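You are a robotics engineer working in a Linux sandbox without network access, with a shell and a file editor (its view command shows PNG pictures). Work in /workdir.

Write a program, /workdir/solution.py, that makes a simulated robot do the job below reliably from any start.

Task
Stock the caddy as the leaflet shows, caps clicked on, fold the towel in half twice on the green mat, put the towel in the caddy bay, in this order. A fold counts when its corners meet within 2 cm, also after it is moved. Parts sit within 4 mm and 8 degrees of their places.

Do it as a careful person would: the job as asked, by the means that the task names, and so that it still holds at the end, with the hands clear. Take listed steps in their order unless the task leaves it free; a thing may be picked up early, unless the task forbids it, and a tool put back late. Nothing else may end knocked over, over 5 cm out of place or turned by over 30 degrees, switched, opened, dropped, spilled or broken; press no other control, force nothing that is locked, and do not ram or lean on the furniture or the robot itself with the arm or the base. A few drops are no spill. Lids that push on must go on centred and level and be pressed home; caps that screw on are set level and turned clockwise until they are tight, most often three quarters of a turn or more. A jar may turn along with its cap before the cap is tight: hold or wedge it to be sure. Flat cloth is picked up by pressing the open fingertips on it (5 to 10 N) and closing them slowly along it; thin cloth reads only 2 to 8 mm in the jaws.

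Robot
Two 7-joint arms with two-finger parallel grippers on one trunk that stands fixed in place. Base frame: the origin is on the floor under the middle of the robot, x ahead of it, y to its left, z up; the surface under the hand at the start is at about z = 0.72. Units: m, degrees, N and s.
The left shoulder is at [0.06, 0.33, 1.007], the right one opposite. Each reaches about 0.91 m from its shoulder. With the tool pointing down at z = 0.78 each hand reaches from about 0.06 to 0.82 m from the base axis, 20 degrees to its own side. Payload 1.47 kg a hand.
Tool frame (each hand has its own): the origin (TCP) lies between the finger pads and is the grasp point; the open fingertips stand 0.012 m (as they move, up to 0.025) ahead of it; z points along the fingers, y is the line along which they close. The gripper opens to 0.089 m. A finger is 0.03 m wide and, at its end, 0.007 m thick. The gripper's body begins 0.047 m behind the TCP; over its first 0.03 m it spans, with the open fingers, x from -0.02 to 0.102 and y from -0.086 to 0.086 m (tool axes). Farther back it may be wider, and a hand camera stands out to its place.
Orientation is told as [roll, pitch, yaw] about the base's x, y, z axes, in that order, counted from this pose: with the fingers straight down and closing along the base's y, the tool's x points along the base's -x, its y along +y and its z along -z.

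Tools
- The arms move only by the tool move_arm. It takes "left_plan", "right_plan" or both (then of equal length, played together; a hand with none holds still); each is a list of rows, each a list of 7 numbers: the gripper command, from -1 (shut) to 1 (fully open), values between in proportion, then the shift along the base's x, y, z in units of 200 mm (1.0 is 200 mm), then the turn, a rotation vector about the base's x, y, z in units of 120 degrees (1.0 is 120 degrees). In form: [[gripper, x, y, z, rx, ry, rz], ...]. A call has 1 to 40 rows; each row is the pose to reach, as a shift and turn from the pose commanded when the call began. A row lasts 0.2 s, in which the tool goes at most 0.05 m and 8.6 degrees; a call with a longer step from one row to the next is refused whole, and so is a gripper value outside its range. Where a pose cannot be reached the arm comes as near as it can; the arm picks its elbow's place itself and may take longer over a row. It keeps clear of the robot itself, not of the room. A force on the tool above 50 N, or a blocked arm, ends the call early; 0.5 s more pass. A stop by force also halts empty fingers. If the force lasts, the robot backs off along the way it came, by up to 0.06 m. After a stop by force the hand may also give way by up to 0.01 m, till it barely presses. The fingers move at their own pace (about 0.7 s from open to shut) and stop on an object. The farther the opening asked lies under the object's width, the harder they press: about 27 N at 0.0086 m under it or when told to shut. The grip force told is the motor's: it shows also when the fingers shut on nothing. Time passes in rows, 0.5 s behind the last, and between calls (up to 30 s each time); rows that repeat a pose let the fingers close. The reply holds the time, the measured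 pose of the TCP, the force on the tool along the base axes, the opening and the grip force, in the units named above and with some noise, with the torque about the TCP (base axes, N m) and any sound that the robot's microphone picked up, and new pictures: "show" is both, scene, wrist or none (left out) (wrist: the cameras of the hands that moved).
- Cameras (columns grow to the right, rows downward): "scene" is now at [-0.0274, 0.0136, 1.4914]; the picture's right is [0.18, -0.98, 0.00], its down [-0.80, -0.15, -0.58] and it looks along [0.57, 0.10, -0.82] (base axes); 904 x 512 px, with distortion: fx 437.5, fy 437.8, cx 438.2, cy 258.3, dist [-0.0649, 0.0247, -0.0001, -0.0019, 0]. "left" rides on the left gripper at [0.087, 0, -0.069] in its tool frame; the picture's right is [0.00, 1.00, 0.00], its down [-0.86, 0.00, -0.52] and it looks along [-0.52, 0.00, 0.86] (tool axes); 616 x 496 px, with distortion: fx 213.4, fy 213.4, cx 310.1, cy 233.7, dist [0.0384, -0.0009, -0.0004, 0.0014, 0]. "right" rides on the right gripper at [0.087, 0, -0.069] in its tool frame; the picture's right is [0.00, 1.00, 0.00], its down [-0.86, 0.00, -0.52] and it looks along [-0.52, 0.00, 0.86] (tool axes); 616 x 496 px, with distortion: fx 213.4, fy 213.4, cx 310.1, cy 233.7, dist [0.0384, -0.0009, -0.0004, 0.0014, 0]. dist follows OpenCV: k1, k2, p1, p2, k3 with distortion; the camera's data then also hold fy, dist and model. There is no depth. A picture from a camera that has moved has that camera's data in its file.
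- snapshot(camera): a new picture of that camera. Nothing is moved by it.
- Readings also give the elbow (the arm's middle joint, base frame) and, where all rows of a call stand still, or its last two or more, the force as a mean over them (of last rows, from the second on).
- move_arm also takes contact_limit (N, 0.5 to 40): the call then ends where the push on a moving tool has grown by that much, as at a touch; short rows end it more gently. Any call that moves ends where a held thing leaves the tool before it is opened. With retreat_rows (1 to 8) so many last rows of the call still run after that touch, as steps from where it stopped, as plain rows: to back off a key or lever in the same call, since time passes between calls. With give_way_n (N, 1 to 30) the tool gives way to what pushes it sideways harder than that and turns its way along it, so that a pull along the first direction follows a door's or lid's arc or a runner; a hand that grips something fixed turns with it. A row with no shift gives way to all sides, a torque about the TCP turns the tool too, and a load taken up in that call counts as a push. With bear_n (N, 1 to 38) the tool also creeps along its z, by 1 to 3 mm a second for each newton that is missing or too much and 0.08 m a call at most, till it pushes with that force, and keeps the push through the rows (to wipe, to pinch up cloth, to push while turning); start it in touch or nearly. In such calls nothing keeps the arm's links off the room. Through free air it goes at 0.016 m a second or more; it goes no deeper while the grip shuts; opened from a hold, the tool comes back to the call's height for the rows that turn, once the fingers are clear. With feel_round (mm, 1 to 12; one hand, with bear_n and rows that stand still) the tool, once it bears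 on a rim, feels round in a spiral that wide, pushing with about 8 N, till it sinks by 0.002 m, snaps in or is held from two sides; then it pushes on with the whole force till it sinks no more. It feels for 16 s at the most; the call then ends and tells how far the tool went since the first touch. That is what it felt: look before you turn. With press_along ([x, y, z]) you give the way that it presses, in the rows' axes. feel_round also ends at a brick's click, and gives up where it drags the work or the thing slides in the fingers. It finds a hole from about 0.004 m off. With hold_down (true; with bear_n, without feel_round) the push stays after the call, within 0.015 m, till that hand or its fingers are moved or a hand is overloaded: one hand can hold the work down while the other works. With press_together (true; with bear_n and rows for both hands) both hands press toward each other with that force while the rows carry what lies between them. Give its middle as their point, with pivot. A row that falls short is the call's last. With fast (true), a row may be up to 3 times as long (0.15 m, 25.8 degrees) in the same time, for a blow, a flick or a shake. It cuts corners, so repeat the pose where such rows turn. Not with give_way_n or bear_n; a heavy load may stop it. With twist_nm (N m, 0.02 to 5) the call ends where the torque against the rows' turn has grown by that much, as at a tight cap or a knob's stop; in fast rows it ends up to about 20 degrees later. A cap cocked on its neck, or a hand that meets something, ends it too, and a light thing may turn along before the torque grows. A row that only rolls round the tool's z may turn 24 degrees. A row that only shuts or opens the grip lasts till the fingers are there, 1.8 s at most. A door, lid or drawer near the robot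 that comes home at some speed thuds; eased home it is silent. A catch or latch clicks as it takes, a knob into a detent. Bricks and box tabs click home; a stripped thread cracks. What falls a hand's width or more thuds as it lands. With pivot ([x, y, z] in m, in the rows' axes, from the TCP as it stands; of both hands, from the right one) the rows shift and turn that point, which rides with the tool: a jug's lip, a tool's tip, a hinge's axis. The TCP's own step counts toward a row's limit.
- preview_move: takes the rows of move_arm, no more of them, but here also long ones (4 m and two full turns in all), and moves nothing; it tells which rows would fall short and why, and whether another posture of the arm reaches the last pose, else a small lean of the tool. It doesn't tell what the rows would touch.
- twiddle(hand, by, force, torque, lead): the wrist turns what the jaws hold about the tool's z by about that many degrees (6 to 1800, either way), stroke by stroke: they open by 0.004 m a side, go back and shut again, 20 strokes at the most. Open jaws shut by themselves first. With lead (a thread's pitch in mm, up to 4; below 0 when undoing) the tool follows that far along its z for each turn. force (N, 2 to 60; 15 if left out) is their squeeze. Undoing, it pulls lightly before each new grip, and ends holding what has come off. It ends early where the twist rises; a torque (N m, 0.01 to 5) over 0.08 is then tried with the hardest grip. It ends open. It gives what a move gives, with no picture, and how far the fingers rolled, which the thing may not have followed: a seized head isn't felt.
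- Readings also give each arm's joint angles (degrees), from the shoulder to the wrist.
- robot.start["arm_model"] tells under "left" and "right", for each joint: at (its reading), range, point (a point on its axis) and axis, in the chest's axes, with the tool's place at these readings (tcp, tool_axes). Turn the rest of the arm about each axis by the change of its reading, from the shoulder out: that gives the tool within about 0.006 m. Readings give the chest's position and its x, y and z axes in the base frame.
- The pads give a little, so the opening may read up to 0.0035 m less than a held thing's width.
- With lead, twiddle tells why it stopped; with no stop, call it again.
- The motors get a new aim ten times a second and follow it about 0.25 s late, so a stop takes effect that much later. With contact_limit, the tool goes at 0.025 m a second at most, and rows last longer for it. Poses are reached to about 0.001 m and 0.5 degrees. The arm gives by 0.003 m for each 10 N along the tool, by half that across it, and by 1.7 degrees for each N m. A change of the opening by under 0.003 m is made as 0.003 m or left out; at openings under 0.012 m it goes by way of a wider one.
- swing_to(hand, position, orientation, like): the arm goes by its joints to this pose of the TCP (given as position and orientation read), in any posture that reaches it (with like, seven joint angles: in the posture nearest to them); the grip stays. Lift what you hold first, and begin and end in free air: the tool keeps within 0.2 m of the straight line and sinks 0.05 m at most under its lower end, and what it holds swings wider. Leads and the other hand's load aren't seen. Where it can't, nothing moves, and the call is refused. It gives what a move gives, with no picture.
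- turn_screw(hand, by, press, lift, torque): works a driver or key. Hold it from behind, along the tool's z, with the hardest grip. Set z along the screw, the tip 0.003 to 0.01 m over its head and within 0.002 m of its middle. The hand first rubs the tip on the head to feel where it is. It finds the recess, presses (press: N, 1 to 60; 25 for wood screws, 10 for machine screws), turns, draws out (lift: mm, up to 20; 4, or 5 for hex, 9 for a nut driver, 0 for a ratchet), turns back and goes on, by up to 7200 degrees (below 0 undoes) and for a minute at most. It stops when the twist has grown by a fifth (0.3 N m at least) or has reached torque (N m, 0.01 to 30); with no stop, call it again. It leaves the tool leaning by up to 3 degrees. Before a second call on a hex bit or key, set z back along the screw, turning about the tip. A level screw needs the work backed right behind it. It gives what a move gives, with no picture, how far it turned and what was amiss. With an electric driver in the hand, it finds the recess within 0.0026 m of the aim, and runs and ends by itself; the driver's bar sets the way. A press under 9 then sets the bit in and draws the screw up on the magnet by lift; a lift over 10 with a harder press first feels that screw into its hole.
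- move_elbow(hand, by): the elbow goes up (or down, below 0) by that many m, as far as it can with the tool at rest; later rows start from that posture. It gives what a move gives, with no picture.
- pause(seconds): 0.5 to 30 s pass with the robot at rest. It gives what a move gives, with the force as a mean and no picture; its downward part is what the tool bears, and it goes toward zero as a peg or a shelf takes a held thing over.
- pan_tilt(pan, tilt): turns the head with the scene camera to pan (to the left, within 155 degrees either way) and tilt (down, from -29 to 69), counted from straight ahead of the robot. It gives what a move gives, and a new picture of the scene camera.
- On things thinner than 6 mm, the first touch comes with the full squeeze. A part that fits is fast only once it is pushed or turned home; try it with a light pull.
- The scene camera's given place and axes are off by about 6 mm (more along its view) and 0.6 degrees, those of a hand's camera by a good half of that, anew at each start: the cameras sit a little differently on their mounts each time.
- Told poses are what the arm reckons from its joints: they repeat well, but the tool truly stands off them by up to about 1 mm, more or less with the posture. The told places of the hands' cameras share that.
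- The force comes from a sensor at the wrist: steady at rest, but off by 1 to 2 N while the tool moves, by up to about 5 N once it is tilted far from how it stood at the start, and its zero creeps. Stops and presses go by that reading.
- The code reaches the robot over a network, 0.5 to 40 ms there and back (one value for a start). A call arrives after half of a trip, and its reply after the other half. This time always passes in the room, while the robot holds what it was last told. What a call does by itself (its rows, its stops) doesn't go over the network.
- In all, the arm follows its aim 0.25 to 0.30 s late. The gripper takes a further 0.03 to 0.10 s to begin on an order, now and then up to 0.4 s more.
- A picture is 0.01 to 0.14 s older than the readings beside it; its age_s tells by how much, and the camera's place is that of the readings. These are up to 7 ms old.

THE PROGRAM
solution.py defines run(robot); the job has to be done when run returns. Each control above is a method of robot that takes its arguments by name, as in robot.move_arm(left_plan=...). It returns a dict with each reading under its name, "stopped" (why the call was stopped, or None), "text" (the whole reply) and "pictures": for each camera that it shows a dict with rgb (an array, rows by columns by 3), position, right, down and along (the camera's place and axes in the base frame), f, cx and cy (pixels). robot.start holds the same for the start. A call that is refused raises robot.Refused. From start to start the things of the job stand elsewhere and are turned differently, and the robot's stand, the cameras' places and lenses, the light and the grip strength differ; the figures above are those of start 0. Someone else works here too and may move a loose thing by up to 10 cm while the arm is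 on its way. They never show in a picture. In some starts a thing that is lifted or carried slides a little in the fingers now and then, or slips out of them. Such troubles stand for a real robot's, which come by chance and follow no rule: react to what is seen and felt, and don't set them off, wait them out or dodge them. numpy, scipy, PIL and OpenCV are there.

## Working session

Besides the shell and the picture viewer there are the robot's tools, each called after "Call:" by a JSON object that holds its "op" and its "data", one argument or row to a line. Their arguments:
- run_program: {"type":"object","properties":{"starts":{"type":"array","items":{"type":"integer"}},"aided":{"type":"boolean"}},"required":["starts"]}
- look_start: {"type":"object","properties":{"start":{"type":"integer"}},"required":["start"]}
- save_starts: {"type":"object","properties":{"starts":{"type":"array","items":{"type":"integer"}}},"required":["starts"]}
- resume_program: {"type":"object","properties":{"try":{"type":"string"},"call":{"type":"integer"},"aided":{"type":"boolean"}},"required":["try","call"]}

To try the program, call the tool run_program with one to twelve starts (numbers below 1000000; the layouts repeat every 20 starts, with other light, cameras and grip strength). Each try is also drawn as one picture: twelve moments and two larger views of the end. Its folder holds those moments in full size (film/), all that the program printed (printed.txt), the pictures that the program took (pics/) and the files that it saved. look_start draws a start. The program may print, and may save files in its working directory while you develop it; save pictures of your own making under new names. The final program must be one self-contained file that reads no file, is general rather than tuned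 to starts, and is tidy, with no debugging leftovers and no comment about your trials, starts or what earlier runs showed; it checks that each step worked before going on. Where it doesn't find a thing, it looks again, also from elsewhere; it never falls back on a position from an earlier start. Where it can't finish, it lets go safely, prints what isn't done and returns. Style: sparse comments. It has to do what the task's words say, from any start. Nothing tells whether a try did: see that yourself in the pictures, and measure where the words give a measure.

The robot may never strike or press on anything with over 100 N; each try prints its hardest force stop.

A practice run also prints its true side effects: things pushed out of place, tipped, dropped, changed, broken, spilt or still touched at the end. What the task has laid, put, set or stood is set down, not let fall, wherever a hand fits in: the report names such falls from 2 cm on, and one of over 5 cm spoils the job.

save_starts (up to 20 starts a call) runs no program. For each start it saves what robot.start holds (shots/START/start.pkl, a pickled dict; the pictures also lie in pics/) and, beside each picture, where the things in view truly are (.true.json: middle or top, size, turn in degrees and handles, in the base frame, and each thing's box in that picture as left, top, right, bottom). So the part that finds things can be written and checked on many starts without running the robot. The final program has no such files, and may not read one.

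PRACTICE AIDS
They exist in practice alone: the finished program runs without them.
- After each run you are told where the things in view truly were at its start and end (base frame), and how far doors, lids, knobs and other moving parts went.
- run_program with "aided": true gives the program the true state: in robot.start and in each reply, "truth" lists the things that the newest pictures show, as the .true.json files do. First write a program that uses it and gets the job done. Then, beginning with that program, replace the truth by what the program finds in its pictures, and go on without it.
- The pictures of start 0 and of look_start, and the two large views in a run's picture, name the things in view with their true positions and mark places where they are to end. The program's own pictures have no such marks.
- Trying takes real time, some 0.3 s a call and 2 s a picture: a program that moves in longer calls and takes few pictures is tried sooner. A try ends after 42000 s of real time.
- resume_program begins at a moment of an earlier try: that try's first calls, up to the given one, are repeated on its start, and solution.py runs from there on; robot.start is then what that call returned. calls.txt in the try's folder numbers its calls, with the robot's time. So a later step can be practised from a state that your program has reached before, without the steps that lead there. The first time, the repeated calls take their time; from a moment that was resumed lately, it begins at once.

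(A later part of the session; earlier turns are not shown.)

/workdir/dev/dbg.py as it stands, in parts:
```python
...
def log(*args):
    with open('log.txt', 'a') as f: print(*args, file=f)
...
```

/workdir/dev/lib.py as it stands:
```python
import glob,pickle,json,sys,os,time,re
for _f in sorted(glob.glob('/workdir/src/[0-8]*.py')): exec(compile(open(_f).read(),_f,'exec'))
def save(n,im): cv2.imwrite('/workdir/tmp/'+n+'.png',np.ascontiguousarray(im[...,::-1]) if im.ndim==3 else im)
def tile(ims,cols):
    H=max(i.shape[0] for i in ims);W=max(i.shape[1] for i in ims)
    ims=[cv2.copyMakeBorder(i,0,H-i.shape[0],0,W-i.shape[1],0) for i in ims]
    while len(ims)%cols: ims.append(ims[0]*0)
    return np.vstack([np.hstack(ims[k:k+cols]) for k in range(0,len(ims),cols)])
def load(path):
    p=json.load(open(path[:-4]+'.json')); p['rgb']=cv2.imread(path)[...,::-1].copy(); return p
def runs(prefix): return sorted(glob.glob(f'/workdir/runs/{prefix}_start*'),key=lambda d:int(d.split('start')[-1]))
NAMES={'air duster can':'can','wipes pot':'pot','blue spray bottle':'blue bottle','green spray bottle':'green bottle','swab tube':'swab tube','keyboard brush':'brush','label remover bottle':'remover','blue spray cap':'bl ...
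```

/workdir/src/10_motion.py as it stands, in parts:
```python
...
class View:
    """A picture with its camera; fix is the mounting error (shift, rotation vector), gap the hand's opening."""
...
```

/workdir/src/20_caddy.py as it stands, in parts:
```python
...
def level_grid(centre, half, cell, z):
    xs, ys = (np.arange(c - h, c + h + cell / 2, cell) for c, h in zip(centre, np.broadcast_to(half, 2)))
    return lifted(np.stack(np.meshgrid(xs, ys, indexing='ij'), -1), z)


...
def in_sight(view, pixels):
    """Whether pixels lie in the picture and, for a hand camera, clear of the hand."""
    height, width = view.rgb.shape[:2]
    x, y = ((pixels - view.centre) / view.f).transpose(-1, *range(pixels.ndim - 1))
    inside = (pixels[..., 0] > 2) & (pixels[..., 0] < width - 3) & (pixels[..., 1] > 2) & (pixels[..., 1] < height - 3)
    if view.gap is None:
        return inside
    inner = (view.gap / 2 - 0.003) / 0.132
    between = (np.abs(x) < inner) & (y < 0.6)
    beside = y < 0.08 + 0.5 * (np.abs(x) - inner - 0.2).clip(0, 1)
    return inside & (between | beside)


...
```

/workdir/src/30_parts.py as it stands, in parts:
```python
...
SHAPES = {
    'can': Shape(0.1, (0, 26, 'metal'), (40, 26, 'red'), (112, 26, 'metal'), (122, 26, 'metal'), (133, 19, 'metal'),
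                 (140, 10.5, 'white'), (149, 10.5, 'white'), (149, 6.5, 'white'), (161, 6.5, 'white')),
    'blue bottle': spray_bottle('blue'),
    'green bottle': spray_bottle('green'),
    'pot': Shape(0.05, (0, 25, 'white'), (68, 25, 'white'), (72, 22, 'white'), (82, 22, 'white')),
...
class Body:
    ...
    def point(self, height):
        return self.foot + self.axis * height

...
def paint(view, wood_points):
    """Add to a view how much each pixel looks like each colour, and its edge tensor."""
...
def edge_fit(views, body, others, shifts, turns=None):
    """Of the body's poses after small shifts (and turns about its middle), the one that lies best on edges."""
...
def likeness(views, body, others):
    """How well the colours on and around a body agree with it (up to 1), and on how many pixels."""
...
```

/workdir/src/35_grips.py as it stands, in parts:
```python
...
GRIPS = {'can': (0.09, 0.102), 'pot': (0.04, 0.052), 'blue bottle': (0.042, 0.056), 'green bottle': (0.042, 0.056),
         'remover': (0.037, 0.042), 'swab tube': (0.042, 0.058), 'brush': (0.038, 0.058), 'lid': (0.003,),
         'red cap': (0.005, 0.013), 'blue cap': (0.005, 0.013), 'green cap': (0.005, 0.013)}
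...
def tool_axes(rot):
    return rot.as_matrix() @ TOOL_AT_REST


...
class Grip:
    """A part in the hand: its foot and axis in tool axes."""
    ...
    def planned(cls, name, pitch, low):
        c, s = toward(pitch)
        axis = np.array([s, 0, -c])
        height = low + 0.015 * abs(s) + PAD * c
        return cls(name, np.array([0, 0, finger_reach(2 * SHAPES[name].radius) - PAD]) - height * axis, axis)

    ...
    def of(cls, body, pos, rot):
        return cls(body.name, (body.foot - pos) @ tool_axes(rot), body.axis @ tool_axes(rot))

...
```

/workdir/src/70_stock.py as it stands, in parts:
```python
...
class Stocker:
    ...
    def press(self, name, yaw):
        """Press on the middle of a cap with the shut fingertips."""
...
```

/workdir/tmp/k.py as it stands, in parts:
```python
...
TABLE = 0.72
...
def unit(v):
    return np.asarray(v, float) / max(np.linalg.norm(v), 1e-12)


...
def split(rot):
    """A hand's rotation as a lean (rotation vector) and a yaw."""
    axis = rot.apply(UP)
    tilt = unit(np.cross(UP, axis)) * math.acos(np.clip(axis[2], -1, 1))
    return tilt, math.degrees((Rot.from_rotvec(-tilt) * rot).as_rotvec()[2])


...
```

```bash
cd /workdir
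cat >> dev/lib.py <<'EOF'
def shots(d):
    S=pickle.load(open(d+'/shots.pkl','rb')); P=[f for f in sorted(glob.glob(d+'/pics/*.png')) if not os.path.basename(f).startswith('000_')]
    for s,f in zip(S,P): s['file']=f; s['T']={NAMES.get(n,n):t for n,t in s['truth'].items()}
    return S
def view_of(s): return View(load(s['file']),s['fix'],s['gap'])
EOF
python3 - <<'EOF'
p='/workdir/src/20_caddy.py'; s=open(p).read()
s=s.replace("between = (np.abs(x) < inner) & (y < 0.6)","between = (np.abs(x) < inner) & (y < 0.78)")
open(p,'w').write(s)
EOF
cat >> src/35_grips.py <<'EOF'

    def seen(self, view, pos, rot):
        """The grip that a picture of the holding hand shows, and how well it and this one lie on its edges."""
        axes = tool_axes(rot)
        body = self.body(pos, rot)
        expected = edge_fit([view], body, [], np.zeros((1, 3)))[1]
        for scale in (1, 0.35, 0.12):
            grid = np.mgrid[-3:4, -5:6, -4:5].reshape(3, -1).T * scale
            shifts = 0.002 * (np.outer(grid[:, 0], np.cross(axes[:, 1], body.axis)) + np.outer(grid[:, 1], body.axis))
            body, quality = edge_fit([view], body, [], shifts, np.outer(grid[:, 2], axes[:, 1]) * math.radians(3))
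        return Grip.of(body, pos, rot), quality, expected
EOF
cat > dev/t_held.py <<'EOF'
from lib import *
out={}
for d in runs('016'):
    S=shots(d); L=open(d+'/log.txt').read()
    plans=re.findall(r'plan (.*?) pitch (-?\d+) foot \[(.*?)\].*\n(?:(?!plan).*\n)*?  held',L); k=0
    for i in range(2,len(S)-1):
        s=S[i]
        if s['gap'] and S[i-1]['gap'] and s['gap']<S[i-1]['gap']-0.007 and s['t']>S[i-1]['t']+3 and S[i-1]['gap']<0.07:
            pos,M=s['pose']['right']; rot=Rot.from_matrix(M)
            n=min((n for n in s['T'] if n in SHAPES),key=lambda n:np.linalg.norm(pos-s['T'][n]['centre']))
            pl=[p for p in plans if p[0]==n]
            if not pl or np.linalg.norm(pos-s['T'][n]['centre'])>0.06: continue
            p=float(pl[-1][1]); g=min((Grip.planned(n,p,low) for low in GRIPS[n]),key=lambda g:abs(g.foot[2]-float(pl[-1][2].split()[2])))
            v=paint(view_of(s),level_grid(np.array(S[0]['T']['cleaning caddy']['centre'][:2])-[0.05,0],(0.25,0.22),0.005,TABLE))
            t=time.time(); g2,q,q0=g.seen(v,pos,rot); b0,b=g.body(pos,rot),g2.body(pos,rot); h=SHAPES[n].height/2
            nose=tool_axes(rot)[:,0].copy(); nose[2]=0; nose=unit(nose)
            f=lambda b:((b.point(h)-s['T'][n]['centre'])@nose*1000,(b.point(h)-s['T'][n]['centre'])[2]*1000)
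            out.setdefault(n,[]).append((*f(b0),*f(b),g2.pitch-g.pitch,q0,q,likeness([v],b,[])[0]))
np.set_printoptions(linewidth=200,suppress=True)
for n,o in out.items():
    o=np.array(o); print(n[:8].ljust(8),len(o),'nom x,z',o[:,:2].std(0).round(1),'fit mean',o[:,2:5].mean(0).round(1),'sd',o[:,2:5].std(0).round(1),'max',np.abs(o[:,2:5]).max(0).round(1),'q',o[:,5:].mean(0).round(2),'gain',(o[:,6]/o[:,5]).max().round(2))
print(time.time()-t)
EOF
cd dev; python3 t_held.py
```

```text
pot      8 nom x,z [0.9 0.5] fit mean [2.9 1.3 2.9] sd [1.9 1.6 2.5] max [6.1 5.  7.4] q [0.64 0.69 0.16] gain 1.24
can      6 nom x,z [1.  0.8] fit mean [ 1.2  4.2 -0.2] sd [0.6 2.6 0.2] max [2.  7.  0.4] q [0.39 0.49 0.56] gain 2.35
lid      7 nom x,z [1.1 0.8] fit mean [-1.6 -3.1  2.6] sd [1.  0.8 2.2] max [3.2 4.1 6.2] q [0.43 0.57 0.89] gain 2.15
red cap  7 nom x,z [0.7 1.4] fit mean [ 0.5 -1.3  3. ] sd [4.  5.7 6.7] max [ 8.3 10.7 14.1] q [0.54 0.59 0.92] gain 1.21
green bo 7 nom x,z [0.7 1.1] fit mean [-1.4 -3.4 -4.3] sd [1.7 2.8 5.6] max [ 4.9  7.5 14.1] q [0.39 0.46 0.56] gain 1.45
blue bot 7 nom x,z [0.8 0.4] fit mean [-2.2 -2.8 -1.4] sd [2.8 3.6 1.8] max [6.2 9.6 5.1] q [0.44 0.49 0.71] gain 1.27
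green ca 7 nom x,z [0.7 0.6] fit mean [-1.3 -3.5  4. ] sd [1.6 3.8 5.5] max [ 3.5 10.1 12.7] q [0.5  0.61 0.85] gain 1.95
blue cap 7 nom x,z [1.  0.9] fit mean [-1.3 -3.   2.2] sd [2.3 3.6 4.6] max [4.7 8.  9.5] q [0.48 0.57 0.87] gain 1.57
remover  7 nom x,z [0.6 0.4] fit mean [-0.7 -1.  -1. ] sd [1.2 1.3 0.9] max [2.8 2.6 2.6] q [0.55 0.61 0.89] gain 1.33
brush    7 nom x,z [0.9 0.5] fit mean [-4.  -7.1 -3. ] sd [0.8 2.3 2.9] max [ 5.  12.4 10.2] q [0.43 0.52 0.42] gain 1.31
swab tub 6 nom x,z [0.9 0.5] fit mean [-1.6 -2.  -3.6] sd [2.5 1.5 1.8] max [3.9 3.7 7.4] q [0.5  0.58 0.84] gain 1.35
0.028419971466064453
```

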